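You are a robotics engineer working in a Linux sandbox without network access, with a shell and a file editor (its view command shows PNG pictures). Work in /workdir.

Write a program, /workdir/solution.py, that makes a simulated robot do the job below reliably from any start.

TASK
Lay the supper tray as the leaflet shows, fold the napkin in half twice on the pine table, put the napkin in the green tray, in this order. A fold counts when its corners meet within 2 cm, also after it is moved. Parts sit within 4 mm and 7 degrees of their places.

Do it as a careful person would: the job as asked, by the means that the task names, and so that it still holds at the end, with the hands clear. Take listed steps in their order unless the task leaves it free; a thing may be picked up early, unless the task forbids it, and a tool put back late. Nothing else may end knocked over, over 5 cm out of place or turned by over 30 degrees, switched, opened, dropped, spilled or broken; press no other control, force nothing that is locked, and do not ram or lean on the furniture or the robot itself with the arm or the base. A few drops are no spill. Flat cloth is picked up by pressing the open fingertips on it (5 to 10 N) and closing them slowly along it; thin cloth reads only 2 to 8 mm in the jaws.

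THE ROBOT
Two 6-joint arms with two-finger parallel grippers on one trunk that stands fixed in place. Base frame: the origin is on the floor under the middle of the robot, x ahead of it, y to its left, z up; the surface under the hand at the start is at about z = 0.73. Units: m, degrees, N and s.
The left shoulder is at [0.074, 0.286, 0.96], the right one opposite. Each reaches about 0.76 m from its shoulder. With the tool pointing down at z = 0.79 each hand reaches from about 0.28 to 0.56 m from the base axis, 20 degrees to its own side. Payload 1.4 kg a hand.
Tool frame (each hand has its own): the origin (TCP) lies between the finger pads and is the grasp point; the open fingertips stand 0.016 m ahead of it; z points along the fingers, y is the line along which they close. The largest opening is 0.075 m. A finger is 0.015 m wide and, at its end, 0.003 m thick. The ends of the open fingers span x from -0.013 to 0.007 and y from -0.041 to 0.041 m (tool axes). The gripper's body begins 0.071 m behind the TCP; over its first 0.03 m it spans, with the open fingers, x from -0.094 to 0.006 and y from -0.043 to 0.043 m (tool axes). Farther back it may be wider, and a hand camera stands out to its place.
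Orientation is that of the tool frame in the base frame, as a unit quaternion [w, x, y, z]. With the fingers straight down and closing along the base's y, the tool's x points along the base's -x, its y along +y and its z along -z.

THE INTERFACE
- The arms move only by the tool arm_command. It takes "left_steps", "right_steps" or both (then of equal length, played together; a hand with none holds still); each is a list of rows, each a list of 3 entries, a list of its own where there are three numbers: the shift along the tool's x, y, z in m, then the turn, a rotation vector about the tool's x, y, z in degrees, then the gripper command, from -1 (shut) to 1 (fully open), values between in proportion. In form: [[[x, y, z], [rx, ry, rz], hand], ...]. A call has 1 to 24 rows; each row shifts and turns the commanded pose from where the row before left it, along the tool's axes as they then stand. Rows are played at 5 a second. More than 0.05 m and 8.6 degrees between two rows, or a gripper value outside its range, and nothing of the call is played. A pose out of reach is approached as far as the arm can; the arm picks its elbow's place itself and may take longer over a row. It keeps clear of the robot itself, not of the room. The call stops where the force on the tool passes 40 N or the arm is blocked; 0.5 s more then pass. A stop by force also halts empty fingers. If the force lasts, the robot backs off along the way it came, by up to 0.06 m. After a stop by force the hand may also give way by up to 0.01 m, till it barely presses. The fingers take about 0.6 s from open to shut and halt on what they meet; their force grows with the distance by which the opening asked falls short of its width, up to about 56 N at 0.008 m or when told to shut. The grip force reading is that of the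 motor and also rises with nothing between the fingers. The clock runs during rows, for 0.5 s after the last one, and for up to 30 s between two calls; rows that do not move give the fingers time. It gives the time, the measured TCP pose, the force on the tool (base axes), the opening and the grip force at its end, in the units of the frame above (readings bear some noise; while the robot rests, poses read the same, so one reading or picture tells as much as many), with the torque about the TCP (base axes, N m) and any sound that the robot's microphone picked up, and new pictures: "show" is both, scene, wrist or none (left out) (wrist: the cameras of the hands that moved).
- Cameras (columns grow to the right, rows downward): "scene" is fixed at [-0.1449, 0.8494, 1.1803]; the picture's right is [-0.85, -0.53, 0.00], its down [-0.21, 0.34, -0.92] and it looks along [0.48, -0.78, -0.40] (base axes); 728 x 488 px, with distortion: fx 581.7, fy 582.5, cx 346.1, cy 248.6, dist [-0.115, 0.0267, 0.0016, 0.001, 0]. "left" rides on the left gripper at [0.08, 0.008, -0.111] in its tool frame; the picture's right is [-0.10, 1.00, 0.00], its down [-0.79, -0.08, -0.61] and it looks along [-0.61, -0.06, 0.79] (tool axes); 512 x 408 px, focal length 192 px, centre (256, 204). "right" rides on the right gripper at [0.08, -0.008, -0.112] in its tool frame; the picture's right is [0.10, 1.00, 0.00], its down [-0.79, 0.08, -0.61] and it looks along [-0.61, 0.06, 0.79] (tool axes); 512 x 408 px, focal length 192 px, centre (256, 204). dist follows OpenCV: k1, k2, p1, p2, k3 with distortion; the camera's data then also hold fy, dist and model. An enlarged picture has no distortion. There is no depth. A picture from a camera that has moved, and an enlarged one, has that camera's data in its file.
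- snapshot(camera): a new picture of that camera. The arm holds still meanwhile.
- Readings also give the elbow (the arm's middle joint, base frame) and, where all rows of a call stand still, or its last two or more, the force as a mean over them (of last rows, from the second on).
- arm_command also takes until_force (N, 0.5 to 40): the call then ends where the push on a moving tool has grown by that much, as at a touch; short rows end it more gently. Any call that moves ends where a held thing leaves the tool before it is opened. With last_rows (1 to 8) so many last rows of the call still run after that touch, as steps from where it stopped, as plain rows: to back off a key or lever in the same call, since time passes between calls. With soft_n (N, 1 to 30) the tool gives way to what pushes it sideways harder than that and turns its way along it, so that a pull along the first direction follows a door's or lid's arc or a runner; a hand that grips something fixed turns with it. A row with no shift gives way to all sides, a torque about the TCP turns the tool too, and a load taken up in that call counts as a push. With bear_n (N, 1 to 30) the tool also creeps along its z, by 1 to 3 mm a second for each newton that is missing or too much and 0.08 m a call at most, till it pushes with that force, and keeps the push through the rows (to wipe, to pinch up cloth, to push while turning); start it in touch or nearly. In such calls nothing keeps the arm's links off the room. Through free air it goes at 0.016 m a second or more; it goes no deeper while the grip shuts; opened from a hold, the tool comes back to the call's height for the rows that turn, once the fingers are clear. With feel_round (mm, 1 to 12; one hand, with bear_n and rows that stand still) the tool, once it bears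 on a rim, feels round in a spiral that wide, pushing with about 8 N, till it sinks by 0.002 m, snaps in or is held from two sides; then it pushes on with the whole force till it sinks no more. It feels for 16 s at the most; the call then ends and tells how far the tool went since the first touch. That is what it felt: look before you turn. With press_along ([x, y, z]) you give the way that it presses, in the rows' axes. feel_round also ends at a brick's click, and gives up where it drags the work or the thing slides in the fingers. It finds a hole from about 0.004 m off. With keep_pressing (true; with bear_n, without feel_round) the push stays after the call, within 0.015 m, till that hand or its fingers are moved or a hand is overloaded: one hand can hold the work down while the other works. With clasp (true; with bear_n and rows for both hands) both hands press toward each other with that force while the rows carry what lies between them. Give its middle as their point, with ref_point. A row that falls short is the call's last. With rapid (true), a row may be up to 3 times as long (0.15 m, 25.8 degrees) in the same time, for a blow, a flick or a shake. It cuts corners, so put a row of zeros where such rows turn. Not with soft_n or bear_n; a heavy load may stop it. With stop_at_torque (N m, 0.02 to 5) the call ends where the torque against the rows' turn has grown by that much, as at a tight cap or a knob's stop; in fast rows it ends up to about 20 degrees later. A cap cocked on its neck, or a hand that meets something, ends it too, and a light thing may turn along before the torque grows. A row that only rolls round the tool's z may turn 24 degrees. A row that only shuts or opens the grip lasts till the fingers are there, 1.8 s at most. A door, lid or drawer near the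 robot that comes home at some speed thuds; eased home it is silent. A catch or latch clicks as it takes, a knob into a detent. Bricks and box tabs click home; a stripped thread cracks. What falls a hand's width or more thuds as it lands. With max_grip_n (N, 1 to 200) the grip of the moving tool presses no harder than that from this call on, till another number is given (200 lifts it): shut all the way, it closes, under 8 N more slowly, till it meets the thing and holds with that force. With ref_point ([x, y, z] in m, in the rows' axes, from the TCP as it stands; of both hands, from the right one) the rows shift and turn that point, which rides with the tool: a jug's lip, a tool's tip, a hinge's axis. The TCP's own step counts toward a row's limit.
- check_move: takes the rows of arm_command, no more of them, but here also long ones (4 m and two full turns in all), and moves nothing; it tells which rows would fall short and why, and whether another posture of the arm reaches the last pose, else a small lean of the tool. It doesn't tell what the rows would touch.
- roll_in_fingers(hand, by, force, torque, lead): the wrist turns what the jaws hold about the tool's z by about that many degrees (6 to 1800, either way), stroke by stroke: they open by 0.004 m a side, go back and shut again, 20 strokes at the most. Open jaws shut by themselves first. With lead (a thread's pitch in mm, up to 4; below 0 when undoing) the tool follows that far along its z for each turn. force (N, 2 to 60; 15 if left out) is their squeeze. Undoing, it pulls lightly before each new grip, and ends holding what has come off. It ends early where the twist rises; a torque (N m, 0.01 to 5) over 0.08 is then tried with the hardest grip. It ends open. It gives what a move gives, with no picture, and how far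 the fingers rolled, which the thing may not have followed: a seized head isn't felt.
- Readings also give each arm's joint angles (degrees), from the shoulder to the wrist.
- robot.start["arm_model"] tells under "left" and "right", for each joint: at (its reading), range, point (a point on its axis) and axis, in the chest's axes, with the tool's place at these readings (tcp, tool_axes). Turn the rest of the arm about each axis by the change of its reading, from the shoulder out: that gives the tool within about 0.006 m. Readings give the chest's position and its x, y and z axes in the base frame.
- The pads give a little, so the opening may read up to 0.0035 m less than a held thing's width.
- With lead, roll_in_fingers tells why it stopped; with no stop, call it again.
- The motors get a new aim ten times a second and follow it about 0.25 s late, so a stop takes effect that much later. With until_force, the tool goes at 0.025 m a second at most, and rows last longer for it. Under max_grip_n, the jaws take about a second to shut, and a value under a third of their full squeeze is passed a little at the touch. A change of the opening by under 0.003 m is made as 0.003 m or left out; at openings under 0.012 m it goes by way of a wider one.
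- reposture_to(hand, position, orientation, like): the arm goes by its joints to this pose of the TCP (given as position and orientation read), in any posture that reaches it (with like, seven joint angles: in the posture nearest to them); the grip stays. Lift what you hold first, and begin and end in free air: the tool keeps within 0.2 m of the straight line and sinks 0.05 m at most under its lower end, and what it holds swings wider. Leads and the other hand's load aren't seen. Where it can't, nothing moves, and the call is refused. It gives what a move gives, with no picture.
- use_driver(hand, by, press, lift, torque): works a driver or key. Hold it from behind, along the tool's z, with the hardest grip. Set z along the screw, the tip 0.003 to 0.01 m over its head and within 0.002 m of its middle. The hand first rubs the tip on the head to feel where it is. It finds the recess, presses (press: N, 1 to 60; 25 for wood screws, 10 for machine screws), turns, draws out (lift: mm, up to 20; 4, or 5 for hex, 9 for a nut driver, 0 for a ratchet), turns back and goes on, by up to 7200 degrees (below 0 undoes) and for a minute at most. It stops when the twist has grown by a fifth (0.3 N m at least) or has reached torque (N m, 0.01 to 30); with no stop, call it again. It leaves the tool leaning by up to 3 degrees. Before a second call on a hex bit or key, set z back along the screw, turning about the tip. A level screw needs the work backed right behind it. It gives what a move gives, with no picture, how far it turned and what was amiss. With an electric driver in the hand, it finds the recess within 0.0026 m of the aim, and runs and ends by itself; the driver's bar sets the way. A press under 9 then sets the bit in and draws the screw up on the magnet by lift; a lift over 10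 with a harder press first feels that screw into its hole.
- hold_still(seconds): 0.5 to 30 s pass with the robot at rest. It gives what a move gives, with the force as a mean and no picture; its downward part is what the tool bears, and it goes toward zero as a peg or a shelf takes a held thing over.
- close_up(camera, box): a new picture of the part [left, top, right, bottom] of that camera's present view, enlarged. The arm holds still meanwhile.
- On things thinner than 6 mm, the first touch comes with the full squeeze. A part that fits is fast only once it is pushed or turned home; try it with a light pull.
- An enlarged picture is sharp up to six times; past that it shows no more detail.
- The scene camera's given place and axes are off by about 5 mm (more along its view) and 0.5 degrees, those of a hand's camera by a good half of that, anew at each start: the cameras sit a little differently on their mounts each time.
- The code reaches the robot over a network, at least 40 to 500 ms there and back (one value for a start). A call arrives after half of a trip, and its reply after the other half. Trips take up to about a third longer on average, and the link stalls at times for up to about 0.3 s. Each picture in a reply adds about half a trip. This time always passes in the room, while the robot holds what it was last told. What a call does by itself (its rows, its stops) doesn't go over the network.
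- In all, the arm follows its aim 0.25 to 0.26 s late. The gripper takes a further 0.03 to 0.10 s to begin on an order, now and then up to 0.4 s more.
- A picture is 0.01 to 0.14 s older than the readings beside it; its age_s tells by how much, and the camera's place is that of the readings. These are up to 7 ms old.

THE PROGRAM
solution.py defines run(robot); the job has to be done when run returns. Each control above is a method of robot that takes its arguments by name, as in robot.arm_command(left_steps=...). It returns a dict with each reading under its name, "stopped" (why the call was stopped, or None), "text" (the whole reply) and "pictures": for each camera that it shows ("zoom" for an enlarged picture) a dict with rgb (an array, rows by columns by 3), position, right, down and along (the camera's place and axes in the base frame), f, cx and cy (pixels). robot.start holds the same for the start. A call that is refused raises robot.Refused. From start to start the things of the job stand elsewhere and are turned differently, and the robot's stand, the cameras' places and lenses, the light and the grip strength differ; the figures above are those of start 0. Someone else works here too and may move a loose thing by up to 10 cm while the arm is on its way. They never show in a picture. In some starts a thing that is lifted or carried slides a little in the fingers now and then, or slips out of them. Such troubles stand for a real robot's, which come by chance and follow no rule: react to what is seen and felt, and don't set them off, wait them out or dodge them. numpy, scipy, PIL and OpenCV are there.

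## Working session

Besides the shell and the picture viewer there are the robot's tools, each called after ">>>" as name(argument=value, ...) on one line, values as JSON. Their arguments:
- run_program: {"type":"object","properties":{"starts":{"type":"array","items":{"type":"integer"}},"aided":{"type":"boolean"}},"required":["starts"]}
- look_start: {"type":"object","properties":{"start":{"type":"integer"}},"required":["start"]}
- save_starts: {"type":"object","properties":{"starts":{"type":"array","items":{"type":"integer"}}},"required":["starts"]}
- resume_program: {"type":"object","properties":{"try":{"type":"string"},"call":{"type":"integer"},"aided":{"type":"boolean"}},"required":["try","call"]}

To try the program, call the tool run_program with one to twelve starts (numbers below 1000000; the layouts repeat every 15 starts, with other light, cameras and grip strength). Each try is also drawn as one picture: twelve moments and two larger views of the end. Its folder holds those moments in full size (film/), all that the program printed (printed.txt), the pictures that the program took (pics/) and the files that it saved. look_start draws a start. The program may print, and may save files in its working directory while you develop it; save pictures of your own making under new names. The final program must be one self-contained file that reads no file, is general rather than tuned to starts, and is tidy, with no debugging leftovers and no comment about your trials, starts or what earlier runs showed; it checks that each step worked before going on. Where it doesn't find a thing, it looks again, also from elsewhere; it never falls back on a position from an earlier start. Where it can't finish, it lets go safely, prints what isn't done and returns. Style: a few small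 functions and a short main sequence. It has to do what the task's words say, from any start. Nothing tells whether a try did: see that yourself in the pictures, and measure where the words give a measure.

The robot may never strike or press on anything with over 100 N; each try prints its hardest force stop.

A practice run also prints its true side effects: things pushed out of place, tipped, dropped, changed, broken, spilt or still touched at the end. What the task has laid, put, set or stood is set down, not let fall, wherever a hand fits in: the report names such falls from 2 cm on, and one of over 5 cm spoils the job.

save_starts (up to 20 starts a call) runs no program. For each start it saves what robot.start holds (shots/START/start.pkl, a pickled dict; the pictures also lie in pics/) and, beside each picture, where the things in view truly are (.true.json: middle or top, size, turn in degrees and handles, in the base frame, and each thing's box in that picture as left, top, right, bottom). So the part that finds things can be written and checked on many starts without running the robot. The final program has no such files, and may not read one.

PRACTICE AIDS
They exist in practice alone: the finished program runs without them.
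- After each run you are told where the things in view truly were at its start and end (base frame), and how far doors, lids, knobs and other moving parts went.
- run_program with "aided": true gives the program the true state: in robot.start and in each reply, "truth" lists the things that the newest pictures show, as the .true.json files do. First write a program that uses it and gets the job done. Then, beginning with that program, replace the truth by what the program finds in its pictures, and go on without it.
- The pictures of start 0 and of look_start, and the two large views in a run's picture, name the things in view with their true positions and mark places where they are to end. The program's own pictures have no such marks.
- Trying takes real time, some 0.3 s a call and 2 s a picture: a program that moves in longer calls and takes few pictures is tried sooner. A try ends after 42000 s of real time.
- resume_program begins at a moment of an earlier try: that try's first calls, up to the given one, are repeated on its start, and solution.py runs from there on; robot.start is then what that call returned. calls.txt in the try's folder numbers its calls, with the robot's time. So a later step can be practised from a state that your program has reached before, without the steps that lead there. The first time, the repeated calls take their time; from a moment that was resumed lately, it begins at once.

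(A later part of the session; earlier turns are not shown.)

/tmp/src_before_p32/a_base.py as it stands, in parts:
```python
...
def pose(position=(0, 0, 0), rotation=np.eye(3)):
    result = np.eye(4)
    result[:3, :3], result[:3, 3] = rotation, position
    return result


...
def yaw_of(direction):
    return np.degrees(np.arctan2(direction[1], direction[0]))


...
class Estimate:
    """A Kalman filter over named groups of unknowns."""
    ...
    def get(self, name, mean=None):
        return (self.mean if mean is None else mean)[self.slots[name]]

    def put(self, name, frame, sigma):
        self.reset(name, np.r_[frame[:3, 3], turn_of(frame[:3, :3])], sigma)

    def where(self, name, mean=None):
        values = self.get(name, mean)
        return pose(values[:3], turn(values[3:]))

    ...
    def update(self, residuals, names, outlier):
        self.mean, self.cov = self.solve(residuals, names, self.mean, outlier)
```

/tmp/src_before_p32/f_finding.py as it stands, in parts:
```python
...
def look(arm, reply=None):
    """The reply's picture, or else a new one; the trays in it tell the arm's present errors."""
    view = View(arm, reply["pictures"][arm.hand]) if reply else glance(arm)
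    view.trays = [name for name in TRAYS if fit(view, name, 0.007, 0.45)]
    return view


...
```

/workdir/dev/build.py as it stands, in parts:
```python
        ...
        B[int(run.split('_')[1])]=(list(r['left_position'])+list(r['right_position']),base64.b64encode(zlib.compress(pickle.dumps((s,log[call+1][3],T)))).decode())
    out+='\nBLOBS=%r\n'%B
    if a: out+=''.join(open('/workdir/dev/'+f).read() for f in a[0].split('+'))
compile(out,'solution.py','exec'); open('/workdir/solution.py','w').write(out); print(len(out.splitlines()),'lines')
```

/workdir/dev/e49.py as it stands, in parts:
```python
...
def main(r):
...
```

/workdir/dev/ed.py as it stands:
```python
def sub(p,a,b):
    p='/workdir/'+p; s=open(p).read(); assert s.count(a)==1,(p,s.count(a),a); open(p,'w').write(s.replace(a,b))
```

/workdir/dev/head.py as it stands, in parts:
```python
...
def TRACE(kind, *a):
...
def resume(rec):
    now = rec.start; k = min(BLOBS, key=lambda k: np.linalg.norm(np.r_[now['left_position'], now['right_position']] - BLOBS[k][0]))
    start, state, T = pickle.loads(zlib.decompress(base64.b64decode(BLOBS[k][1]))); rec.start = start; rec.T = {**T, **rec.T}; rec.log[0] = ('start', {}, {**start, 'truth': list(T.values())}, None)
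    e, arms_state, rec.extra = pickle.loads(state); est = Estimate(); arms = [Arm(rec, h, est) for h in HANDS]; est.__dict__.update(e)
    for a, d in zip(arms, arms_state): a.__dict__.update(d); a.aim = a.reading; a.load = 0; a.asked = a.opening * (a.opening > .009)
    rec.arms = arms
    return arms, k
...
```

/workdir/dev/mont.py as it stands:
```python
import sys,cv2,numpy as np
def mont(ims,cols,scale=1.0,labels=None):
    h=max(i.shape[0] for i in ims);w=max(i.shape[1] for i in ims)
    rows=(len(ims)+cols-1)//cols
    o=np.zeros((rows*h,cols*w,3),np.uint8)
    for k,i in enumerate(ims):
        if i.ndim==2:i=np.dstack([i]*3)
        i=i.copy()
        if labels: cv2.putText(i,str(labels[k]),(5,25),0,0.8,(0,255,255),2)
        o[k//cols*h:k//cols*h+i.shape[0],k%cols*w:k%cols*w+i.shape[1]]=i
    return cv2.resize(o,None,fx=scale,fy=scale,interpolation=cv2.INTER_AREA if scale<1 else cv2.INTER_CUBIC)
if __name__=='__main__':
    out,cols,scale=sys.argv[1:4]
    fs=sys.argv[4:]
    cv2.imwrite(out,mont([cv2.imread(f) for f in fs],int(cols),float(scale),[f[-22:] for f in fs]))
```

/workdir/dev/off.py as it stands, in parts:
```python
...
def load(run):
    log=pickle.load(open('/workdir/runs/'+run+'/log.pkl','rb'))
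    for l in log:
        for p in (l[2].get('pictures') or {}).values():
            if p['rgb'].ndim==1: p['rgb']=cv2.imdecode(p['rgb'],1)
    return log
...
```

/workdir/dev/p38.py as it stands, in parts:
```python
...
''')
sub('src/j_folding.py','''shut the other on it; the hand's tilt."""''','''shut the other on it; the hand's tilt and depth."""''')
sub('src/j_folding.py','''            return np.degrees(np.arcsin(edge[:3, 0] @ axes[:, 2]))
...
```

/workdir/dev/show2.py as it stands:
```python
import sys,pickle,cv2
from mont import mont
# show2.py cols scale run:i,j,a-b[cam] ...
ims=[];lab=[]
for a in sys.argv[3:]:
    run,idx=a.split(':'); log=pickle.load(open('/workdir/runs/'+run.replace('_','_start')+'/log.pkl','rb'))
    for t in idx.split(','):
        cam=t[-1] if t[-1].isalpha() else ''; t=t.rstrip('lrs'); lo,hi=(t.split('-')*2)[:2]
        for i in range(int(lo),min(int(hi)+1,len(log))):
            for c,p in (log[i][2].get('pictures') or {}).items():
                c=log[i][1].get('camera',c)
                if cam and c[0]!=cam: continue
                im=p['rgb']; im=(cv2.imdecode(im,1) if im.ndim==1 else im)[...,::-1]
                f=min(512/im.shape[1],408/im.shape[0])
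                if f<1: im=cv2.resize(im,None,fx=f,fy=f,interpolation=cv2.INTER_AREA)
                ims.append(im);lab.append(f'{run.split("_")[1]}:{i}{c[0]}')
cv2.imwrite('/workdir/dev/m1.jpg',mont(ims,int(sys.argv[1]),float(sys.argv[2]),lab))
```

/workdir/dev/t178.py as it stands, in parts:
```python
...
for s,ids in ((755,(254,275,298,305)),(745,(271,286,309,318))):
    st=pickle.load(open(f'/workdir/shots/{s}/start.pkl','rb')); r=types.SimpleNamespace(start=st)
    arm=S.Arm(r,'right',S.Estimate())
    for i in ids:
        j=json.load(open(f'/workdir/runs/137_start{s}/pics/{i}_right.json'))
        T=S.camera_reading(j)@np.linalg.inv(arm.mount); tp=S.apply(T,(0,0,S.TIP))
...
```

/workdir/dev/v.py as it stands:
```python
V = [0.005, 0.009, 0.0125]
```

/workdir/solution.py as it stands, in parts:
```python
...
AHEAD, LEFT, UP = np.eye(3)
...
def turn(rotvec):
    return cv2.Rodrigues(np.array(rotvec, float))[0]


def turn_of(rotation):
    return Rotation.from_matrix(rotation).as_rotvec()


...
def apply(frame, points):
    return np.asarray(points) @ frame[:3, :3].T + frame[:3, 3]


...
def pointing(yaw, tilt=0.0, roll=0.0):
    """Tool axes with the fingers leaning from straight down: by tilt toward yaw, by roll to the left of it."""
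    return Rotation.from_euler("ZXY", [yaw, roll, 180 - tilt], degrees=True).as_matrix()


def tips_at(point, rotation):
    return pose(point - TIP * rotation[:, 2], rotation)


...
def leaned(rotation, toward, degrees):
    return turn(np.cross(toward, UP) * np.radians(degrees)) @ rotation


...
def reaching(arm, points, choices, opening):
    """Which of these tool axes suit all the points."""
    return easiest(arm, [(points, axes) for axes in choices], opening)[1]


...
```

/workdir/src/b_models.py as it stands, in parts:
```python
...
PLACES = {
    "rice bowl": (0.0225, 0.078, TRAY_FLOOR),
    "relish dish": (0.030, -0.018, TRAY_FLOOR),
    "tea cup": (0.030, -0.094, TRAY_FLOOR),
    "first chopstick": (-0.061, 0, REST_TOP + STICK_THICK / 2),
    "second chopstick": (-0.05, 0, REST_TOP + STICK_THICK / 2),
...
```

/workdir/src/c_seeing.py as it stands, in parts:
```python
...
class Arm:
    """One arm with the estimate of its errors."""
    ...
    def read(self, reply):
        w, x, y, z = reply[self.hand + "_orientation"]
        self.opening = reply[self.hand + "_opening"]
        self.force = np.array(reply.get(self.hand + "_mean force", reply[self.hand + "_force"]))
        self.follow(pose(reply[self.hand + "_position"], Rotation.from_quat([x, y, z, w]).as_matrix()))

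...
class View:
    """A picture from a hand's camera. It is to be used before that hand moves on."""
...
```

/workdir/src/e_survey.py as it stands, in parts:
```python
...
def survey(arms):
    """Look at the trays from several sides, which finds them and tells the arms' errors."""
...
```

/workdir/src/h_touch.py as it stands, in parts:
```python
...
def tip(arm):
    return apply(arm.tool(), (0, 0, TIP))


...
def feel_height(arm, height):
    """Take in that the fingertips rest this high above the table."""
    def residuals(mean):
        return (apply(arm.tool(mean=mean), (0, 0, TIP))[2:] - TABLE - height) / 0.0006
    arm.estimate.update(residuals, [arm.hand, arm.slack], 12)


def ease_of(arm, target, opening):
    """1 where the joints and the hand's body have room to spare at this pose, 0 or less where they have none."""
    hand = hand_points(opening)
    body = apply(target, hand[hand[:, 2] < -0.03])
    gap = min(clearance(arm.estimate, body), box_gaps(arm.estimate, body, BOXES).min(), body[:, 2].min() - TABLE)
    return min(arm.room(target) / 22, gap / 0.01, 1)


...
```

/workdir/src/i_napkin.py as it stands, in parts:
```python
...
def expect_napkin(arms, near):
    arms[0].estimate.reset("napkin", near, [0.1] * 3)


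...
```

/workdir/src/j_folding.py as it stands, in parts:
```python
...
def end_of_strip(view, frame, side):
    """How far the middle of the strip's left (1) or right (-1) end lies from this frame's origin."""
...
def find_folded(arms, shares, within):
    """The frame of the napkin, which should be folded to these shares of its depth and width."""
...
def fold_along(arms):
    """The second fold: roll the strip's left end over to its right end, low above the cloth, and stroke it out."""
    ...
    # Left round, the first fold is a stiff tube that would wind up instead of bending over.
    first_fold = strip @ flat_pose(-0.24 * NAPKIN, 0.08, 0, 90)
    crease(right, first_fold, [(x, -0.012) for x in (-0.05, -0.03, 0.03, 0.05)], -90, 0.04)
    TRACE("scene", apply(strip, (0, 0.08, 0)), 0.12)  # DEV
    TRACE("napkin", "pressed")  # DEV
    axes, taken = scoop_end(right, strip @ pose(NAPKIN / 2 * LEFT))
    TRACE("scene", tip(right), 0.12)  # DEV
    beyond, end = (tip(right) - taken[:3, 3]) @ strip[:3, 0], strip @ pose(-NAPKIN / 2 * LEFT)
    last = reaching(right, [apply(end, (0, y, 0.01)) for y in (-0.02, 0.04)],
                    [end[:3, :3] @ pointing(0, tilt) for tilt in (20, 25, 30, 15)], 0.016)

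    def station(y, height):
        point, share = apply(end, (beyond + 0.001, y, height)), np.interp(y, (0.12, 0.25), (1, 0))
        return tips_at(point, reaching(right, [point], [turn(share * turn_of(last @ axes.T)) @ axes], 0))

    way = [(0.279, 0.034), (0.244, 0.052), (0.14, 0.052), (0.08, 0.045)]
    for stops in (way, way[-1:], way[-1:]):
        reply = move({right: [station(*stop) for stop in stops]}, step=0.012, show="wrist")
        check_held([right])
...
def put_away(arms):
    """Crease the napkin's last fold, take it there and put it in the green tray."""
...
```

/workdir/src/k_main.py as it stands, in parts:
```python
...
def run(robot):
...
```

```bash
cd /workdir/dev; cat > p39.py <<'E'
from ed import sub
sub('src/j_folding.py','''    last = reaching(right, [apply(end, (0, y, 0.01)) for y in (-0.02, 0.04)],
                    [end[:3, :3] @ pointing(0, tilt) for tilt in (20, 25, 30, 15)], 0.016)
''','''    last = reaching(right, [apply(end, (beyond, y, 0.01)) for y in (-0.02, 0.04)],
                    [end[:3, :3] @ pointing(0, tilt) for tilt in (20, 25, 30, 15, 35, 40)], 0.016)
''')
sub('src/j_folding.py','''        return tips_at(point, reaching(right, [point], [turn(share * turn_of(last @ axes.T)) @ axes], 0))
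''','''        turned = turn(share * turn_of(last @ axes.T)) @ axes
        return tips_at(point, reaching(right, [point], [leaned(turned, AHEAD, more) for more in (0, 4, 8, 12)], 0))
''')
E
python3 p39.py; cd ..; python3 dev/build.py final; cp solution.py dev/final_138.py; awk 'length>120' solution.py; cd dev; cat head.py | sed -n 1,200p | grep -n "def resume" -A22; cat e48.py; cat ../src/e_survey.py | sed -n 1,140p
```

```text
1936 lines
77:def resume(rec):
78-    now = rec.start; k = min(BLOBS, key=lambda k: np.linalg.norm(np.r_[now['left_position'], now['right_position']] - BLOBS[k][0]))
79-    start, state, T = pickle.loads(zlib.decompress(base64.b64decode(BLOBS[k][1]))); rec.start = start; rec.T = {**T, **rec.T}; rec.log[0] = ('start', {}, {**start, 'truth': list(T.values())}, None)
80-    e, arms_state, rec.extra = pickle.loads(state); est = Estimate(); arms = [Arm(rec, h, est) for h in HANDS]; est.__dict__.update(e)
81-    for a, d in zip(arms, arms_state): a.__dict__.update(d); a.aim = a.reading; a.load = 0; a.asked = a.opening * (a.opening > .009)
82-    rec.arms = arms
83-    return arms, k
84-_run = globals().get('run')
85-def run(robot):
86-    sys.stdout = open('out.txt', 'w', buffering=1)
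87-    rec = REC[0] = Rec(robot); t0 = time.time(); c0 = time.process_time()
88-    try: (globals().get('main') or _run)(rec)
89-    except Exception: traceback.print_exc(file=sys.stdout)
90-    finally: pickle.dump(rec.log, open('log.pkl', 'wb')); print('wall', time.time() - t0, 'cpu', time.process_time() - c0)
def main(r):
    arms, k = resume(r); left, right = arms; right.asked = 0.0
    corners = np.c_[A(V[k][0]) / 1e3, [TABLE] * 4]
    strip = frame_of(corners, SQUARE * (0.48, 1, 0) * NAPKIN / 2)
    G = globals(); G.update(V.get('G', {}))
    def scoop(arm, end):
        axes = reaching(arm, [apply(end, (0, -0.02, height)) for height in (0, HOVER)], [end[:3, :3] @ pointing(0, tilt) for tilt in range(20, 36, 2)], 0.052)
        end = end @ pose((*(A(V[k][1]) / 1e3), 0)); TRACE('tips', arm); TRACE('napkin', 'pressed'); TRACE('napkin', 'scooped')
        return axes, end
    old = G['find_folded'], G['crease']
    G.update(find_folded=lambda *a: strip, crease=lambda *a: None, scoop_end=scoop)
    fold_along(arms)
    G.update(find_folded=old[0], crease=old[1])
    put_away(arms)
# ---------------------------------------------------------------- looking round

# Poses (x, y, z, yaw, tilt, roll) of the left and the right hand, well above all that stands on the table.
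LOOKOUTS = [
    ((0.33, 0.28, 0.93, 0, -5, 0), (0.30, -0.28, 0.93, 0, -5, 0)),
    ((0.38, 0.28, 0.90, 70, 5, 0), (0.36, -0.20, 0.88, -75, 10, 0)),
    ((0.35, -0.08, 0.90, -5, -5, -20), (0.45, -0.32, 0.93, 0, 0, 0)),
    ((0.40, 0.28, 0.88, -75, 15, 0), (0.38, -0.30, 0.88, 70, 15, 0)),
]
ON_TABLE = [0.05, 0.05, 1e-4, 1e-4, 1e-4, 0.2]    # how uncertain the place and the turn of a tray are at first
TRAYS = {"tray": ("red", TRAY_HALF, 0.008), "green tray": ("green", (GREEN_HALF, GREEN_HALF), 0.02)}


def lookout(x, y, z, *angles):
    return pose((x, y, z), pointing(*angles))


def find_tray(view, name, known):
    """Search the whole view for one of the trays; if its place is known, this tells the arm's errors."""
    estimate, (colour, half, height) = view.arm.estimate, TRAYS[name]
    masks = from_above(view, TABLE + height)
    score, x, y, yaw = best_match(masks[colour], ~masks[colour], masks["seen"], [rectangle(*half)], range(-40, 45, 8))
    TRACE("find", name, np.round([score, x, y, yaw], 3))  # DEV
    if score < 0.5:
        return False
    before = estimate.mean.copy(), estimate.cov.copy(), dict(estimate.slots)
    if not known:
        estimate.put(name, flat_pose(x, y, TABLE, yaw), ON_TABLE)
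    middle = view.pixels((x, y, TABLE))
    mean, _ = estimate.solve(lambda m: (view.pixels(estimate.get(name, m)[:3], view.camera(m)) - middle) / 4,
                             [view.arm.hand, name], estimate.mean, 99)
    if (known and fit(view, name, 0.014, mean=mean)) or fit(view, name, 0.025, mean=mean):
        return True
    estimate.mean, estimate.cov, estimate.slots = before
    return False


def find_wall(view):
    """Where the table ends to the right of the tray, counted from the tray's middle."""
    estimate, masks = view.arm.estimate, from_above(view)
    x, y = estimate.get("tray")[:2]
    rows, ys = np.abs(GRID[:, 0, 0] - x - 0.15) < 0.2, GRID[0, :, 1]
    bare = masks["wood"][rows].sum(axis=0) <= 0.25 * masks["seen"][rows].sum(axis=0)
    wall = ys[bare & (ys < y - TRAY_HALF[1] - 0.02)].max()
    TRACE("wall", wall - y)  # DEV
    return wall - y


def overview(arms, z=TABLE):
    """The colour masks of the whole table, laid on the level z, each half as the hand above it sees it."""
    estimate = arms[0].estimate
    x = max(estimate.get("tray")[0] - 0.02, 0.27)
    y = (estimate.get("tray")[1] + estimate.get("green tray")[1]) / 2
    reply = move({arm: [lookout(x, y + 0.15 * arm.side, 1.03, -8 * arm.side, 15)] for arm in arms},
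                 step=0.04, opening=WIDE, show="wrist")
    views = [View(arm, reply["pictures"][arm.hand]) for arm in arms]
    for view, (nearer, farther) in zip(views[::-1], itertools.permutations(TRAYS)):
        if not fit(view, nearer, 0.012):
            find_tray(view, nearer, False)
        fit(view, farther, 0.012)
    left, right = (from_above(view, z) for view in views)
    on_left = left["seen"] & ((GRID[..., 1] > y) | ~right["seen"])
    return {name: np.where(on_left, left[name], right[name]) for name in left if name != "rgb"}


def find_obstacles(estimate, masks):
    """Find the chopsticks' stand by its dark rails, and the leaflet by its lower edge."""
    ahead, left = np.moveaxis(GRID - estimate.get("tray")[:2], -1, 0)
    dark = masks["brown"] & (left > TRAY_HALF[1] + 0.01) & (ahead < 0.2)
    rails = [rectangle(0.014, 0.06), *(rectangle(0.035, 0.006) + (0, y) for y in (-0.063, 0.063))]
    score, x, y, yaw = best_match(dark, ~dark, masks["seen"], rails, range(-40, 41, 4))
    TRACE("stand", np.round([score, x, y, yaw], 3))  # DEV
    if score > 0.25:
        estimate.put("stand", flat_pose(x, y, TABLE, yaw), [0.01] * 6)
    paper = ndimage.binary_opening(masks["white"], iterations=3) & (ahead > 0.2)
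    foot = paper & np.roll(masks["wood"] | masks["cloth"], 7, axis=0)
    depth, width = BOXES["leaflet"].half
    score, x, y, yaw = best_match(foot, ~foot, masks["seen"], [rectangle(0.005, width)], range(-30, 31, 2))
    TRACE("leaflet", np.round([score, x, y, yaw], 3))  # DEV
    if score > 0.25:
        estimate.put("leaflet", flat_pose(x, y, TABLE, yaw) @ pose((depth - 0.007, 0, 0)), [0.01] * 6)


def survey(arms):
    """Look at the trays from several sides, which finds them and tells the arms' errors."""
    reply, known, walls, views = arms[0].robot.start, set(), [], {arm: [] for arm in arms}
    for poses in [None] + LOOKOUTS:
        if poses:
            reply = move({arm: [lookout(*p)] for arm, p in zip(arms, poses)}, show="wrist")
        for arm, nearest in zip(arms[::-1], TRAYS):
            view = View(arm, reply["pictures"][arm.hand])
            views[arm].append(view)
            for name in dict.fromkeys([nearest, "tray"]):
                if (name == nearest or name in known) and find_tray(view, name, name in known):
                    known.add(name)
            if nearest == "tray" and "tray" in known:
                walls.append(find_wall(view))
    for arm in arms:
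        view = View(arm, reply["pictures"][arm.hand])
        view.rgb = np.mean([v.rgb for v in views[arm]], axis=0)
        fit_fingers(view)
    if len(known) < len(TRAYS):
        raise Failed("the trays were not found")
    arm.estimate.reset("wall", arm.estimate.get("tray")[1] + np.median(walls), [0.01])
    find_obstacles(arm.estimate, overview(arms))
```

```bash
cd /workdir/dev; sed -n 1,76p head.py | cut -c1-260; for s in 745 755; do ls ../runs/137_start$s/pics/*.png | head -14 | xargs -n1 basename | tr '\n' ' '; echo; grep -n snapshot ../runs/137_start$s/calls.txt | tail -4; done; grep -n "^def look(" -A12 ../src/*.py
```

```text
# ================================================================ dev harness
import sys, pickle, time, traceback, base64, zlib
np.set_printoptions(linewidth=200, suppress=True, precision=4)
A = np.array
class Rec:
    def __init__(s, robot):
        s.r = robot; s.start = robot.start; s.Refused = robot.Refused; s.log = [('start', {}, robot.start, None)]; s.last = dict(robot.start); s.arms = []; s.T = {}; s.note(robot.start); s.extra = {}; s.t0 = time.time()
    def note(s, r):
        st = [t for t in r.get('truth') or [] if t['name'] == 'long chopstick']
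        if st: s.T['sticks'] = st
        for t in r.get('truth') or []: s.T[t['name']] = t
    def state(s):
        if not s.arms: return None
        e = s.arms[0].estimate
        return pickle.dumps((e.__dict__, [{k: v for k, v in a.__dict__.items() if k not in ('robot', 'estimate', 'chain')} for a in s.arms], s.extra))
    def __getattr__(s, n):
        def f(**k):
            st = s.state()
            if time.time() - s.t0 > 2700: raise RuntimeError('wall time')
            try: r = getattr(s.r, n)(**k)
            except s.Refused: print('REFUSED', n, k); s.log.append((n, k, {'pictures': {}}, st)); raise
            s.last.update(r); s.note(r)
            q = dict(r); q['pictures'] = {c: {**p, 'rgb': cv2.imencode('.jpg', p['rgb'], [cv2.IMWRITE_JPEG_QUALITY, 94, cv2.IMWRITE_JPEG_SAMPLING_FACTOR, cv2.IMWRITE_JPEG_SAMPLING_FACTOR_444])[1].ravel()} for c, p in (r.get('pictures') or {}).items()}
            s.log.append((n, k, q, st))
            o = {a: b for a, b in k.items() if not a.endswith('_steps') and b != 'none'}
            if 't' in r and n != 'snapshot':
                print('#%d t=%.1f' % (len(s.log) - 1, r['t']), o or '', r.get('stopped') or '', *['%s%d %s F%s o=%.1f g=%.0f' % (h[0], len(k[h + '_steps']), np.round(r[h + '_position'], 3), r[h + '_force'], r[h + '_opening'] * 1e3, r[h + '_grip_force']) for h 
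            elif n == 'check_move': 'fall short' in r['text'] and print('#%d' % (len(s.log) - 1), r['text'][:110])
            else: print('#%d' % (len(s.log) - 1), n, o)
            return r
        return f
REC = [None]
def TRACE(kind, *a):
    if kind == 'fit':
        view, name, mean, points, pixels, found, matched, res = a
        d = difference(view.arm.tool(), view.arm.tool(mean=mean)); e = view.arm.estimate
        print('   fit', view.arm.hand[0], name, len(found), int(found.sum()), int(matched), round(float(np.median(abs(res))), 2), 'arm', np.round(d[:3] * 1e3, 1), np.round(np.degrees(d[3:]), 1), 'at', np.round(e.get(name, mean)[:3], 4), np.round(np.degrees(e.g
    elif kind == 'final':
        for n in PLACES: print('FINAL', end=''); TRACE('error', a[0], n)
        print()
    elif kind == 'picture0': a[0].robot.snapshot(camera=a[0].hand)
    elif kind == 'why': traceback.print_exc(file=sys.stdout)
    elif kind == 'arms': REC[0].arms = a[0]
    elif kind == 'picture': a[0].robot.snapshot(camera=a[0].hand); TRACE('error', *a)
    elif kind == 'error':
        arm, n = a; e = arm.estimate; T = REC[0].T
        if 'supper tray' not in T: return
        tr = T['supper tray']; W = np.linalg.inv(flat_pose(*tr['centre'][:2], TABLE, tr['yaw'] + 90)); L = np.linalg.inv(e.where('tray')) @ e.where(n)
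        h = VESSELS[n].height / 2 if n in VESSELS else 0; c = apply(L, [0, 0, h])
        t = T[n] if n in VESSELS else min(T['sticks'], key=lambda t: np.linalg.norm(apply(W, t['centre']) - c))
        print('   ERR', n, 'est-true', np.round((c - apply(W, t['centre'])) * 1e3, 1), 'true-place', np.round((apply(W, t['centre']) - PLACES[n] - UP * h) * 1e3, 1), 'tilt', round(lean_of(L), 1), t.get('tilt'), 'yaw', round(yaw_of(L[:3, 0]), 1), t.get('yaw'))
    elif kind == 'drift': print('   drift', a[0], *['%s%s' % ((d[:3] * 1e3).round(1), np.degrees(d[3:]).round(1)) for d in (difference(g, m.tool()) for m, g in a[1].items())])
    elif kind == 'tips': a[0].robot.close_up(camera=a[0].hand, box=[126, 70, 386, 278])
    elif kind == 'napkin':
        t = REC[0].T.get('napkin')
        if t: print('  napkin', a[0], t['own_corners'], t['top_z'], t['lies_open'])
    elif kind == 'corners':
        t = REC[0].T.get('napkin'); print('   corners', (a[0][:, :2] * 1e3).round().astype(int).tolist(), *[(np.array(x) * 1).tolist() for x in a[1:]])
        if t: print('  napkin seen', t['own_corners'], t['top_z'], t['lies_open'])
    elif kind == 'caught':
        T = REC[0].T
        if 'napkin' in T: g = T['green tray']; print('   NOTE caught', np.round(apply(np.linalg.inv(flat_pose(*g['centre'][:2], TABLE, g['yaw'] + 90)), T['napkin']['own_corners'][2]) * 1e3), g['centre'], g['yaw'], g.get('tilt'))
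    elif kind == 'scene': scene_zoom(*a)
    elif kind == 'truth':
        for n in a:
            t = REC[0].T.get(n)
            for t in (t if isinstance(t, list) else [t] if t else []): print('   TRUTH', n, {k: v for k, v in t.items() if k not in ('name', 'box', 'size', 'corners')})
    else: print('  ', kind, *a)
def scene_zoom(p, w):
    r = REC[0]; c = r.start['pictures']['scene']; d = A(p) - c['position']
    x, y = d @ c['right'] / (d @ c['along']), d @ c['down'] / (d @ c['along']); s = 1 + c['dist'][0] * (x * x + y * y)
    u = A([c['f'] * x * s + c['cx'], c['f'] * y * s + c['cy']]); h = w * c['f'] / np.linalg.norm(d); H, W = c['rgb'].shape[:2]
    try: r.close_up(camera='scene', box=[int(max(0, u[0] - h)), int(max(0, u[1] - h * .67)), int(min(W, u[0] + h)), int(min(H, u[1] + h * .67))])
    except r.Refused as e: print(e)
000_left.png 000_right.png 000_scene.png 001_left.png 001_right.png 002_left.png 002_right.png 004_left.png 004_right.png 006_left.png 006_right.png 008_left.png 008_right.png 014_right.png 
187:187 266.0 s snapshot
197:197 279.2 s snapshot
248:248 377.9 s snapshot
277:277 427.8 s snapshot
000_left.png 000_right.png 000_scene.png 001_left.png 001_right.png 002_left.png 002_right.png 004_left.png 004_right.png 006_left.png 006_right.png 008_left.png 008_right.png 013_right.png 
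177:177 187.4 s snapshot
186:186 198.0 s snapshot
242:242 283.2 s snapshot
270:270 324.0 s snapshot
../src/f_finding.py:141:def look(arm, reply=None):
../src/f_finding.py-142-    """The reply's picture, or else a new one; the trays in it tell the arm's present errors."""
../src/f_finding.py-143-    view = View(arm, reply["pictures"][arm.hand]) if reply else glance(arm)
../src/f_finding.py-144-    view.trays = [name for name in TRAYS if fit(view, name, 0.007, 0.45)]
../src/f_finding.py-145-    return view
../src/f_finding.py-146-
../src/f_finding.py-147-
../src/f_finding.py-148-def measure(arm, name, frame, least=0.77):
../src/f_finding.py-149-    """Find a thing close to where it is expected, in an enlarged picture; in the fingers it may have slid down."""
../src/f_finding.py-150-    estimate = arm.estimate
../src/f_finding.py-151-    view = glance(arm, np.concatenate([apply(frame, BODIES[name] + margin) for margin in circle(0.018, 4)]))
../src/f_finding.py-152-    sideways = holding(arm) or view.camera()[2, 3] < apply(frame, BODIES[name])[:, 2].max() + 0.025
../src/f_finding.py-153-    outlines = STICK_OUTLINES if name in STICKS else [side_edges(name) if sideways else EDGES[name]]
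```

```bash
cd /workdir/dev; cat > v50.py <<'E'
"""rebuild the state of an unaided run right after its first scoop from its pictures; build e50"""
import sys,json,pickle,numpy as np,types,zlib,base64,cv2,subprocess
import final_138 as S
np.set_printoptions(precision=4,suppress=True)
V={};B={}
for s,(over,hov,snap) in {755:(233,254,275),745:(250,271,286)}.items():
    st=pickle.load(open(f'/workdir/shots/{s}/start.pkl','rb')); d=f'/workdir/runs/137_start{s}/pics/'
    def pic(i,h): j=json.load(open(d+'%03d_%s.json'%(i,h))); j['rgb']=cv2.imread(d+'%03d_%s.png'%(i,h))[...,::-1].copy(); return j
    est=S.Estimate(); arms=[S.Arm(types.SimpleNamespace(start=st),h,est) for h in S.HANDS]; left,right=arms
    todo=[1,2,4,6,8,over]
    def move(*a,**k): i=todo.pop(0); return {'pictures':{h:pic(i,h) for h in S.HANDS}}
    S.move=move; S.survey(arms)
    for n in S.VESSELS: est.put(n,est.where('tray')@S.pose(S.PLACES[n]),[0.002]*6)
    S.expect_napkin(arms,np.array([est.get('tray')[0]+0.22,-0.125,S.TABLE]))
    v=S.View(right,pic(snap,'right')); print('tip before',S.tip(right)); S.feel_height(right,0.0065); print('after',S.tip(right))
    strip=S.find_folded(arms,(0.48,1),0.03); end=strip@S.pose(S.NAPKIN/2*S.LEFT)
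    axes=S.reaching(right,[S.apply(end,(0,-0.02,h)) for h in (0,S.HOVER)],[end[:3,:3]@S.pointing(0,t) for t in range(20,36,2)],0.052)
    taken=end@S.pose(S.end_of_strip(S.look(right,{'pictures':{'right':pic(hov,'right')}}),end,1))
    S.View(right,pic(snap,'right')); S.feel_height(right,0.0065)
    beyond=(S.tip(right)-taken[:3,3])@strip[:3,0]; e=strip@S.pose(-S.NAPKIN/2*S.LEFT)
    print(s,'strip',strip[:2,3],S.yaw_of(strip[:3,0]),'beyond',beyond,'tilt',np.degrees(np.arccos(-axes[2,2])))
    last=S.reaching(right,[S.apply(e,(0,y,0.01)) for y in (-0.02,0.04)],[e[:3,:3]@S.pointing(0,t) for t in (20,25,30,15)],0.016)
    for y,h in [(0.279,0.034),(0.244,0.052),(0.14,0.052),(0.08,0.045)]:
        R=S.turn(np.interp(y,(0.12,0.25),(1,0))*S.turn_of(last@axes.T))@axes
        print('  ',y,[round(float(S.ease_of(right,S.tips_at(S.apply(e,(beyond+0.001,y,h)),S.leaned(R,S.AHEAD,m)),0)),2) for m in (0,4,8,12)])
    V[s]=[m.tolist() for m in (strip,axes,taken)]
    s0={k:v for k,v in st.items() if k not in('truth','text')}; s0['pictures']={c:{**p,'rgb':np.zeros_like(p['rgb'])} for c,p in s0['pictures'].items()}
    state=pickle.dumps((est.__dict__,[{k:v for k,v in a.__dict__.items() if k not in ('robot','estimate','chain')} for a in arms],{}))
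    B[s]=(left.reading[:3,3].tolist()+right.reading[:3,3].tolist(),base64.b64encode(zlib.compress(pickle.dumps((s0,state,{})))).decode())
open('v.py','w').write('V=%r\nBLOBS=%r\n'%(V,B))
open('e50.py','w').write('''def main(r):
    now = r.start
    arms, k = resume(r); left, right = arms
    for a in arms: a.read(now if 'right_position' in now else r.hold_still(seconds=0.5)); a.aim = a.reading; a.asked = a.opening
    right.asked = 0.0
    strip, axes, taken = map(A, V[k]); G = globals(); old = G['find_folded'], G['crease']
    def scoop(arm, end): TRACE('tips', arm); TRACE('napkin', 'scooped'); return axes, taken
    G.update(find_folded=lambda *a: strip, crease=lambda *a: None, scoop_end=scoop)
    fold_along(arms)
    G.update(find_folded=old[0], crease=old[1])
    put_away(arms)
''')
subprocess.run(['python3','build.py','e50.py+v.py'])
E
python3 v50.py
```

```text
2114 lines
tip before [ 0.5791 -0.0342  0.7425]
after [ 0.5772 -0.035   0.737 ]
755 strip [ 0.5792 -0.1501] 8.464865088140225 beyond 0.022757065442258046 tilt 24.00000000000002
   0.279 [0.09, 1.0, 1.0, 1.0]
   0.244 [1.0, 1.0, 1.0, 1.0]
   0.14 [1.0, 1.0, 1.0, 1.0]
   0.08 [1.0, 1.0, 1.0, 1.0]
tip before [ 0.542  -0.0225  0.7382]
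after [ 0.5412 -0.0225  0.7366]
745 strip [ 0.5543 -0.1421] 12.482350444155205 beyond 0.01475330087186214 tilt 21.999999999999996
   0.279 [0.65, 1.0, 1.0, 1.0]
   0.244 [1.0, 1.0, 1.0, 1.0]
   0.14 [1.0, 1.0, 1.0, 1.0]
   0.08 [1.0, 1.0, 1.0, 1.0]
```

```bash
cd /workdir/dev; sed -i 's/B\[s\]=(left.reading\[:3,3\].tolist()+/B[s]=([0.3,0.2,1.02]+/' v50.py; python3 v50.py >/dev/null; grep -c BLOBS ../solution.py
```

```text
4
```

>>> resume_program(try="137_start755", call=241, aided=true)

```text
start 755: the program ran to its end; ended at 358 s after 45 calls; force stops 0; side effects: none; picture: runs/139_start755/film.png
truly, at the start (base frame, m): rice bowl middle [0.551, -0.182, 0.757], turned -3.0 degrees; relish dish middle [0.693, -0.255, 0.743], turned -23.0 degrees; tea cup middle [0.689, -0.398, 0.759], turned 164.0 degrees; long chopstick middle [0.317, 0.026, 0.747], turned 75.0 degrees; long chopstick middle [0.354, 0.016, 0.747], turned 75.0 degrees; napkin middle [0.565, 0.021, 0.73], its own corners [[0.734, -0.143, 0.731], [0.727, 0.179, 0.731], [0.404, 0.177, 0.731], [0.412, -0.144, 0.731]], 100% lying open; pine table top [0.648, -0.01, 0.73], turned 90.0 degrees; basket top [0.406, 0.296, 0.735], turned -75.0 degrees; chopstick stand middle [0.335, 0.021, 0.736], turned -105.0 degrees; supper tray middle [0.383, -0.285, 0.742], turned -90.0 degrees; green tray middle [0.406, 0.296, 0.745], turned -75.0 degrees
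truly, at the end (base frame, m): rice bowl middle [0.406, -0.206, 0.762], turned 0.0 degrees; relish dish middle [0.413, -0.303, 0.748], turned 37.0 degrees; tea cup middle [0.412, -0.378, 0.764], turned 148.0 degrees; long chopstick middle [0.332, -0.285, 0.753], turned 90.0 degrees; long chopstick middle [0.324, -0.284, 0.753], turned 90.0 degrees; napkin middle [0.594, -0.223, 0.733], its own corners [[0.682, -0.291, 0.731], [0.695, -0.281, 0.732], [0.694, -0.263, 0.733], [0.673, -0.282, 0.731]], 29% lying open; pine table top [0.648, -0.01, 0.73], turned 90.0 degrees; basket top [0.406, 0.296, 0.735], turned -75.0 degrees; supper tray middle [0.383, -0.285, 0.742], turned -90.0 degrees; chopstick stand middle [0.335, 0.021, 0.736], turned -105.0 degrees; green tray middle [0.406, 0.296, 0.745], turned -75.0 degrees
solution.py:446: RuntimeWarning: divide by zero encountered in divide
  gains = GRIPPER_GREY / gripper * gripper[1]
solution.py:446: RuntimeWarning: invalid value encountered in multiply
  gains = GRIPPER_GREY / gripper * gripper[1]
```

>>> resume_program(try="137_start745", call=247, aided=true)

```text
start 745: the program ran to its end; ended at 511 s after 75 calls; force stops 0; side effects: none; picture: runs/140_start745/film.png
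truly, at the start (base frame, m): rice bowl middle [0.601, -0.277, 0.757], turned 127.0 degrees; relish dish middle [0.547, -0.458, 0.743], turned 118.0 degrees; tea cup middle [0.65, -0.457, 0.759], turned 7.0 degrees; long chopstick middle [0.338, -0.084, 0.747], turned 94.0 degrees; long chopstick middle [0.376, -0.081, 0.747], turned 94.0 degrees; napkin middle [0.521, -0.045, 0.735], its own corners [[0.669, -0.227, 0.731], [0.698, 0.095, 0.731], [0.385, 0.123, 0.751], [0.356, -0.188, 0.741]], 100% lying open; pine table top [0.648, -0.11, 0.73], turned 90.0 degrees; basket top [0.413, 0.197, 0.735], turned -92.0 degrees; supper tray middle [0.383, -0.385, 0.742], turned -90.0 degrees; chopstick stand middle [0.357, -0.082, 0.736], turned -86.0 degrees; green tray middle [0.413, 0.197, 0.745], turned -92.0 degrees
truly, at the end (base frame, m): rice bowl middle [0.405, -0.307, 0.762], turned 130.0 degrees; relish dish middle [0.413, -0.402, 0.748], turned 104.0 degrees; tea cup middle [0.411, -0.479, 0.764], turned -9.0 degrees; long chopstick middle [0.322, -0.385, 0.753], turned 90.0 degrees; long chopstick middle [0.332, -0.385, 0.753], turned 90.0 degrees; napkin middle [0.407, 0.198, 0.739], its own corners [[0.479, 0.132, 0.737], [0.481, 0.101, 0.736], [0.488, 0.113, 0.736], [0.471, 0.133, 0.736]], 30% lying open; pine table top [0.648, -0.11, 0.73], turned 90.0 degrees; basket top [0.413, 0.197, 0.735], turned -92.0 degrees; chopstick stand middle [0.357, -0.082, 0.736], turned -86.0 degrees; green tray middle [0.413, 0.197, 0.745], turned -92.0 degrees; supper tray middle [0.383, -0.385, 0.742], turned -90.0 degrees
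solution.py:446: RuntimeWarning: divide by zero encountered in divide
  gains = GRIPPER_GREY / gripper * gripper[1]
solution.py:446: RuntimeWarning: invalid value encountered in multiply
  gains = GRIPPER_GREY / gripper * gripper[1]
```

```bash
cd /workdir/dev; for r in 139_start755 140_start745; do echo == $r; grep -v "reaching\|fit \|steer\|drift\|above" ../runs/$r/out.txt | cut -c1-200 | grep -v "^#" | head -50; done
```

```text
== 139_start755
  napkin FOLD1 [[0.68, -0.297, 0.732], [0.615, 0.002, 0.737], [0.611, 0.0, 0.731], [0.673, -0.294, 0.731]] 0.758 0.48
  napkin pressed [[0.68, -0.297, 0.732], [0.615, 0.002, 0.737], [0.611, 0.0, 0.731], [0.673, -0.294, 0.731]] 0.758 0.48
  napkin scooped [[0.68, -0.297, 0.732], [0.615, 0.002, 0.737], [0.611, 0.0, 0.731], [0.673, -0.294, 0.731]] 0.758 0.48
   NOTE end 1 1
   NOTE surplus 0.0
  napkin down [[0.678, -0.311, 0.731], [0.66, -0.233, 0.75], [0.661, -0.239, 0.738], [0.671, -0.302, 0.731]] 0.77 0.26
   NOTE ends [-45. 118.]
   NOTE gaps [-32. -24.   0.   8.  16.]
  napkin wings [[0.683, -0.352, 0.732], [0.693, -0.356, 0.732], [0.689, -0.337, 0.749], [0.677, -0.343, 0.731]] 0.761 0.27
   NOTE ends [-13. 157.]
   NOTE gaps []
  napkin wings [[0.69, -0.351, 0.731], [0.701, -0.354, 0.733], [0.697, -0.34, 0.737], [0.682, -0.342, 0.731]] 0.753 0.29
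   corners [[691, -188], [512, -211], [556, -393], [703, -355]] [1, 1, 1, 1]
  napkin seen [[0.691, -0.351, 0.731], [0.703, -0.353, 0.733], [0.699, -0.34, 0.734], [0.683, -0.342, 0.731]] 0.752 0.29
  napkin FOLD2 [[0.691, -0.351, 0.731], [0.703, -0.353, 0.733], [0.699, -0.34, 0.734], [0.683, -0.342, 0.731]] 0.752 0.29
   NOTE ends [-156.    4.]
  napkin creased [[0.689, -0.344, 0.731], [0.703, -0.335, 0.732], [0.699, -0.326, 0.733], [0.681, -0.335, 0.731]] 0.746 0.29
  napkin drawn [[0.682, -0.291, 0.731], [0.695, -0.281, 0.732], [0.694, -0.263, 0.733], [0.673, -0.282, 0.731]] 0.751 0.29
Traceback (most recent call last):
  File "solution.py", line 2097, in run
    try: (globals().get('main') or _run)(rec)
         ~~~~~~~~~~~~~~~~~~~~~~~~~~~~~~~^^^^^
  File "solution.py", line 2112, in main
    put_away(arms)
    ~~~~~~~~^^^^^^
  File "solution.py", line 1930, in put_away
    draw_into_tray(left, *take_by_fold(left, edge))
                          ~~~~~~~~~~~~^^^^^^^^^^^^
  File "solution.py", line 1859, in take_by_fold
                    [edge[:3, :3] @ leaned(pointing(0, tilt), -LEFT, lean)
  File "solution.py", line 1291, in easiest
    raise Failed("the napkin is out of reach")
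<run_path>.Failed: the napkin is out of reach
wall 160.68186140060425 cpu 3.721350349
== 140_start745
  napkin FOLD1 [[0.665, -0.271, 0.731], [0.568, 0.013, 0.751], [0.567, 0.021, 0.731], [0.657, -0.279, 0.731]] 0.757 0.48
  napkin pressed [[0.665, -0.271, 0.731], [0.568, 0.013, 0.751], [0.567, 0.021, 0.731], [0.657, -0.279, 0.731]] 0.757 0.48
  napkin scooped [[0.665, -0.271, 0.731], [0.568, 0.013, 0.751], [0.567, 0.021, 0.731], [0.657, -0.279, 0.731]] 0.757 0.48
   NOTE end 10 16
   NOTE surplus 3.8
  napkin down [[0.666, -0.273, 0.731], [0.64, -0.208, 0.757], [0.637, -0.2, 0.744], [0.657, -0.28, 0.731]] 0.775 0.26
   NOTE ends [-46. 115.]
   NOTE gaps [-32. -24.]
  napkin wings [[0.673, -0.31, 0.731], [0.664, -0.334, 0.752], [0.679, -0.308, 0.752], [0.663, -0.316, 0.731]] 0.776 0.27
   NOTE ends [-37. 149.]
   NOTE gaps [ 8. 16. 24.]
  napkin wings [[0.68, -0.308, 0.731], [0.678, -0.335, 0.744], [0.692, -0.315, 0.739], [0.672, -0.315, 0.731]] 0.753 0.28
   NOTE ends [-12. 186.]
   NOTE gaps []
  napkin wings [[0.681, -0.31, 0.732], [0.684, -0.342, 0.731], [0.697, -0.325, 0.731], [0.672, -0.316, 0.731]] 0.754 0.29
   corners [[661, -165], [491, -222], [578, -390], [707, -326]] [1, 1, 1, 1]
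  napkin seen [[0.682, -0.309, 0.731], [0.685, -0.342, 0.731], [0.699, -0.323, 0.731], [0.673, -0.316, 0.731]] 0.754 0.29
  napkin FOLD2 [[0.682, -0.309, 0.731], [0.685, -0.342, 0.731], [0.699, -0.323, 0.731], [0.673, -0.316, 0.731]] 0.754 0.29
   NOTE ends [-154.   10.]
  napkin creased [[0.681, -0.307, 0.731], [0.685, -0.339, 0.731], [0.698, -0.318, 0.731], [0.673, -0.313, 0.731]] 0.754 0.29
  napkin drawn [[0.665, -0.256, 0.731], [0.67, -0.288, 0.731], [0.682, -0.267, 0.731], [0.657, -0.262, 0.731]] 0.754 0.3
   NOTE more 8
   NOTE ends [-162.   13.]
   HELD 1.9
  napkin held [[0.667, -0.265, 0.731], [0.671, -0.298, 0.731], [0.684, -0.277, 0.731], [0.659, -0.271, 0.731]] 0.754 0.29
   station 0 0 0
   station 0 0 0
   station 0 0 0
   station 0 0 0
   station 0 0 0
  napkin carried [[0.479, 0.132, 0.737], [0.481, 0.101, 0.736], [0.488, 0.113, 0.736], [0.471, 0.134, 0.736]] 0.763 0.29
   station 0 0 0
   station 0 0 0
   NOTE inside 1.0 6254
  napkin TRAY [[0.479, 0.132, 0.737], [0.481, 0.101, 0.736], [0.488, 0.113, 0.736], [0.471, 0.133, 0.736]] 0.759 0.3
wall 308.23387122154236 cpu 5.282979355999999
```

```bash
cd /workdir/dev; grep "^#" ../runs/139_start755/out.txt | head -14 | cut -c1-150; grep "^#" ../runs/140_start745/out.txt | head -12 | cut -c1-150; python3 show2.py 5 0.72 139_755:1-34 140_745:1-40
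```

```text
#1 t=284.0   l1 [0.301 0.2   1.013] F[-1.1, -0.1, -0.4] o=74.9 g=0
#2 close_up {'camera': 'scene', 'box': [288, 191, 372, 247]}
#3 close_up {'camera': 'right', 'box': [126, 70, 386, 278]}
#4 close_up {'camera': 'scene', 'box': [277, 195, 363, 252]}
#5 t=289.7   r24 [ 0.609 -0.231  0.788] F[-0.5, -0.1, 0.0] o=2.3 g=37
#6 t=290.5 {'show': 'wrist'}  r1 [ 0.609 -0.231  0.788] F[-2.0, 0.1, 0.6] o=2.3 g=38
#7 t=292.4   r6 [ 0.618 -0.275  0.764] F[1.9, -0.9, 0.6] o=2.3 g=38
#8 t=293.2   r1 [ 0.617 -0.277  0.757] F[-1.7, 0.1, 0.6] o=15.6 g=0
#9 t=295.8   r10 [ 0.623 -0.329  0.794] F[4.2, 0.4, -0.5] o=15.6 g=0
#10 t=297.6 {'show': 'wrist'}  r6 [ 0.595 -0.273  0.836] F[1.4, 0.0, -0.2] o=15.6 g=0
#11 t=299.0   r3 [ 0.56  -0.254  0.803] F[3.6, 0.1, -0.4] o=0.0 g=43
#12 t=300.6   r5 [ 0.562 -0.254  0.762] F[-0.7, -0.2, 0.2] o=0.0 g=43
#13 t=301.5   r2 [ 0.56  -0.252  0.753] F[0.6, 0.8, 0.7] o=0.0 g=44
#14 t=307.0   r24 [ 0.555 -0.381  0.771] F[-0.7, 0.5, 0.0] o=0.0 g=43
#1 t=378.6   l1 [0.3   0.198 1.012] F[0.0, -0.8, -0.9] o=74.9 g=0
#2 close_up {'camera': 'scene', 'box': [220, 223, 353, 313]}
#3 close_up {'camera': 'right', 'box': [126, 70, 386, 278]}
#4 close_up {'camera': 'scene', 'box': [210, 227, 348, 319]}
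#5 t=385.7 {'show': 'wrist'}  r24 [ 0.584 -0.228  0.785] F[-0.9, 0.7, 1.3] o=2.7 g=30
#6 t=387.8   r5 [ 0.597 -0.248  0.758] F[0.1, -0.4, 1.5] o=2.7 g=30
#7 t=389.3   r1 [ 0.596 -0.249  0.753] F[0.5, 0.1, 0.0] o=15.6 g=0
#8 t=392.2   r10 [ 0.607 -0.305  0.787] F[4.3, -1.1, -0.7] o=15.6 g=0
#9 t=394.2 {'show': 'wrist'}  r6 [ 0.583 -0.252  0.828] F[1.2, 0.3, -1.4] o=15.6 g=0
#10 t=395.9   r3 [ 0.548 -0.239  0.8  ] F[2.6, 1.1, 0.2] o=0.0 g=45
#11 t=397.8   r5 [ 0.552 -0.238  0.759] F[-0.8, -0.4, 0.8] o=0.0 g=44
#12 t=398.9   r2 [ 0.548 -0.237  0.749] F[-1.1, -1.0, 0.5] o=0.0 g=44
```

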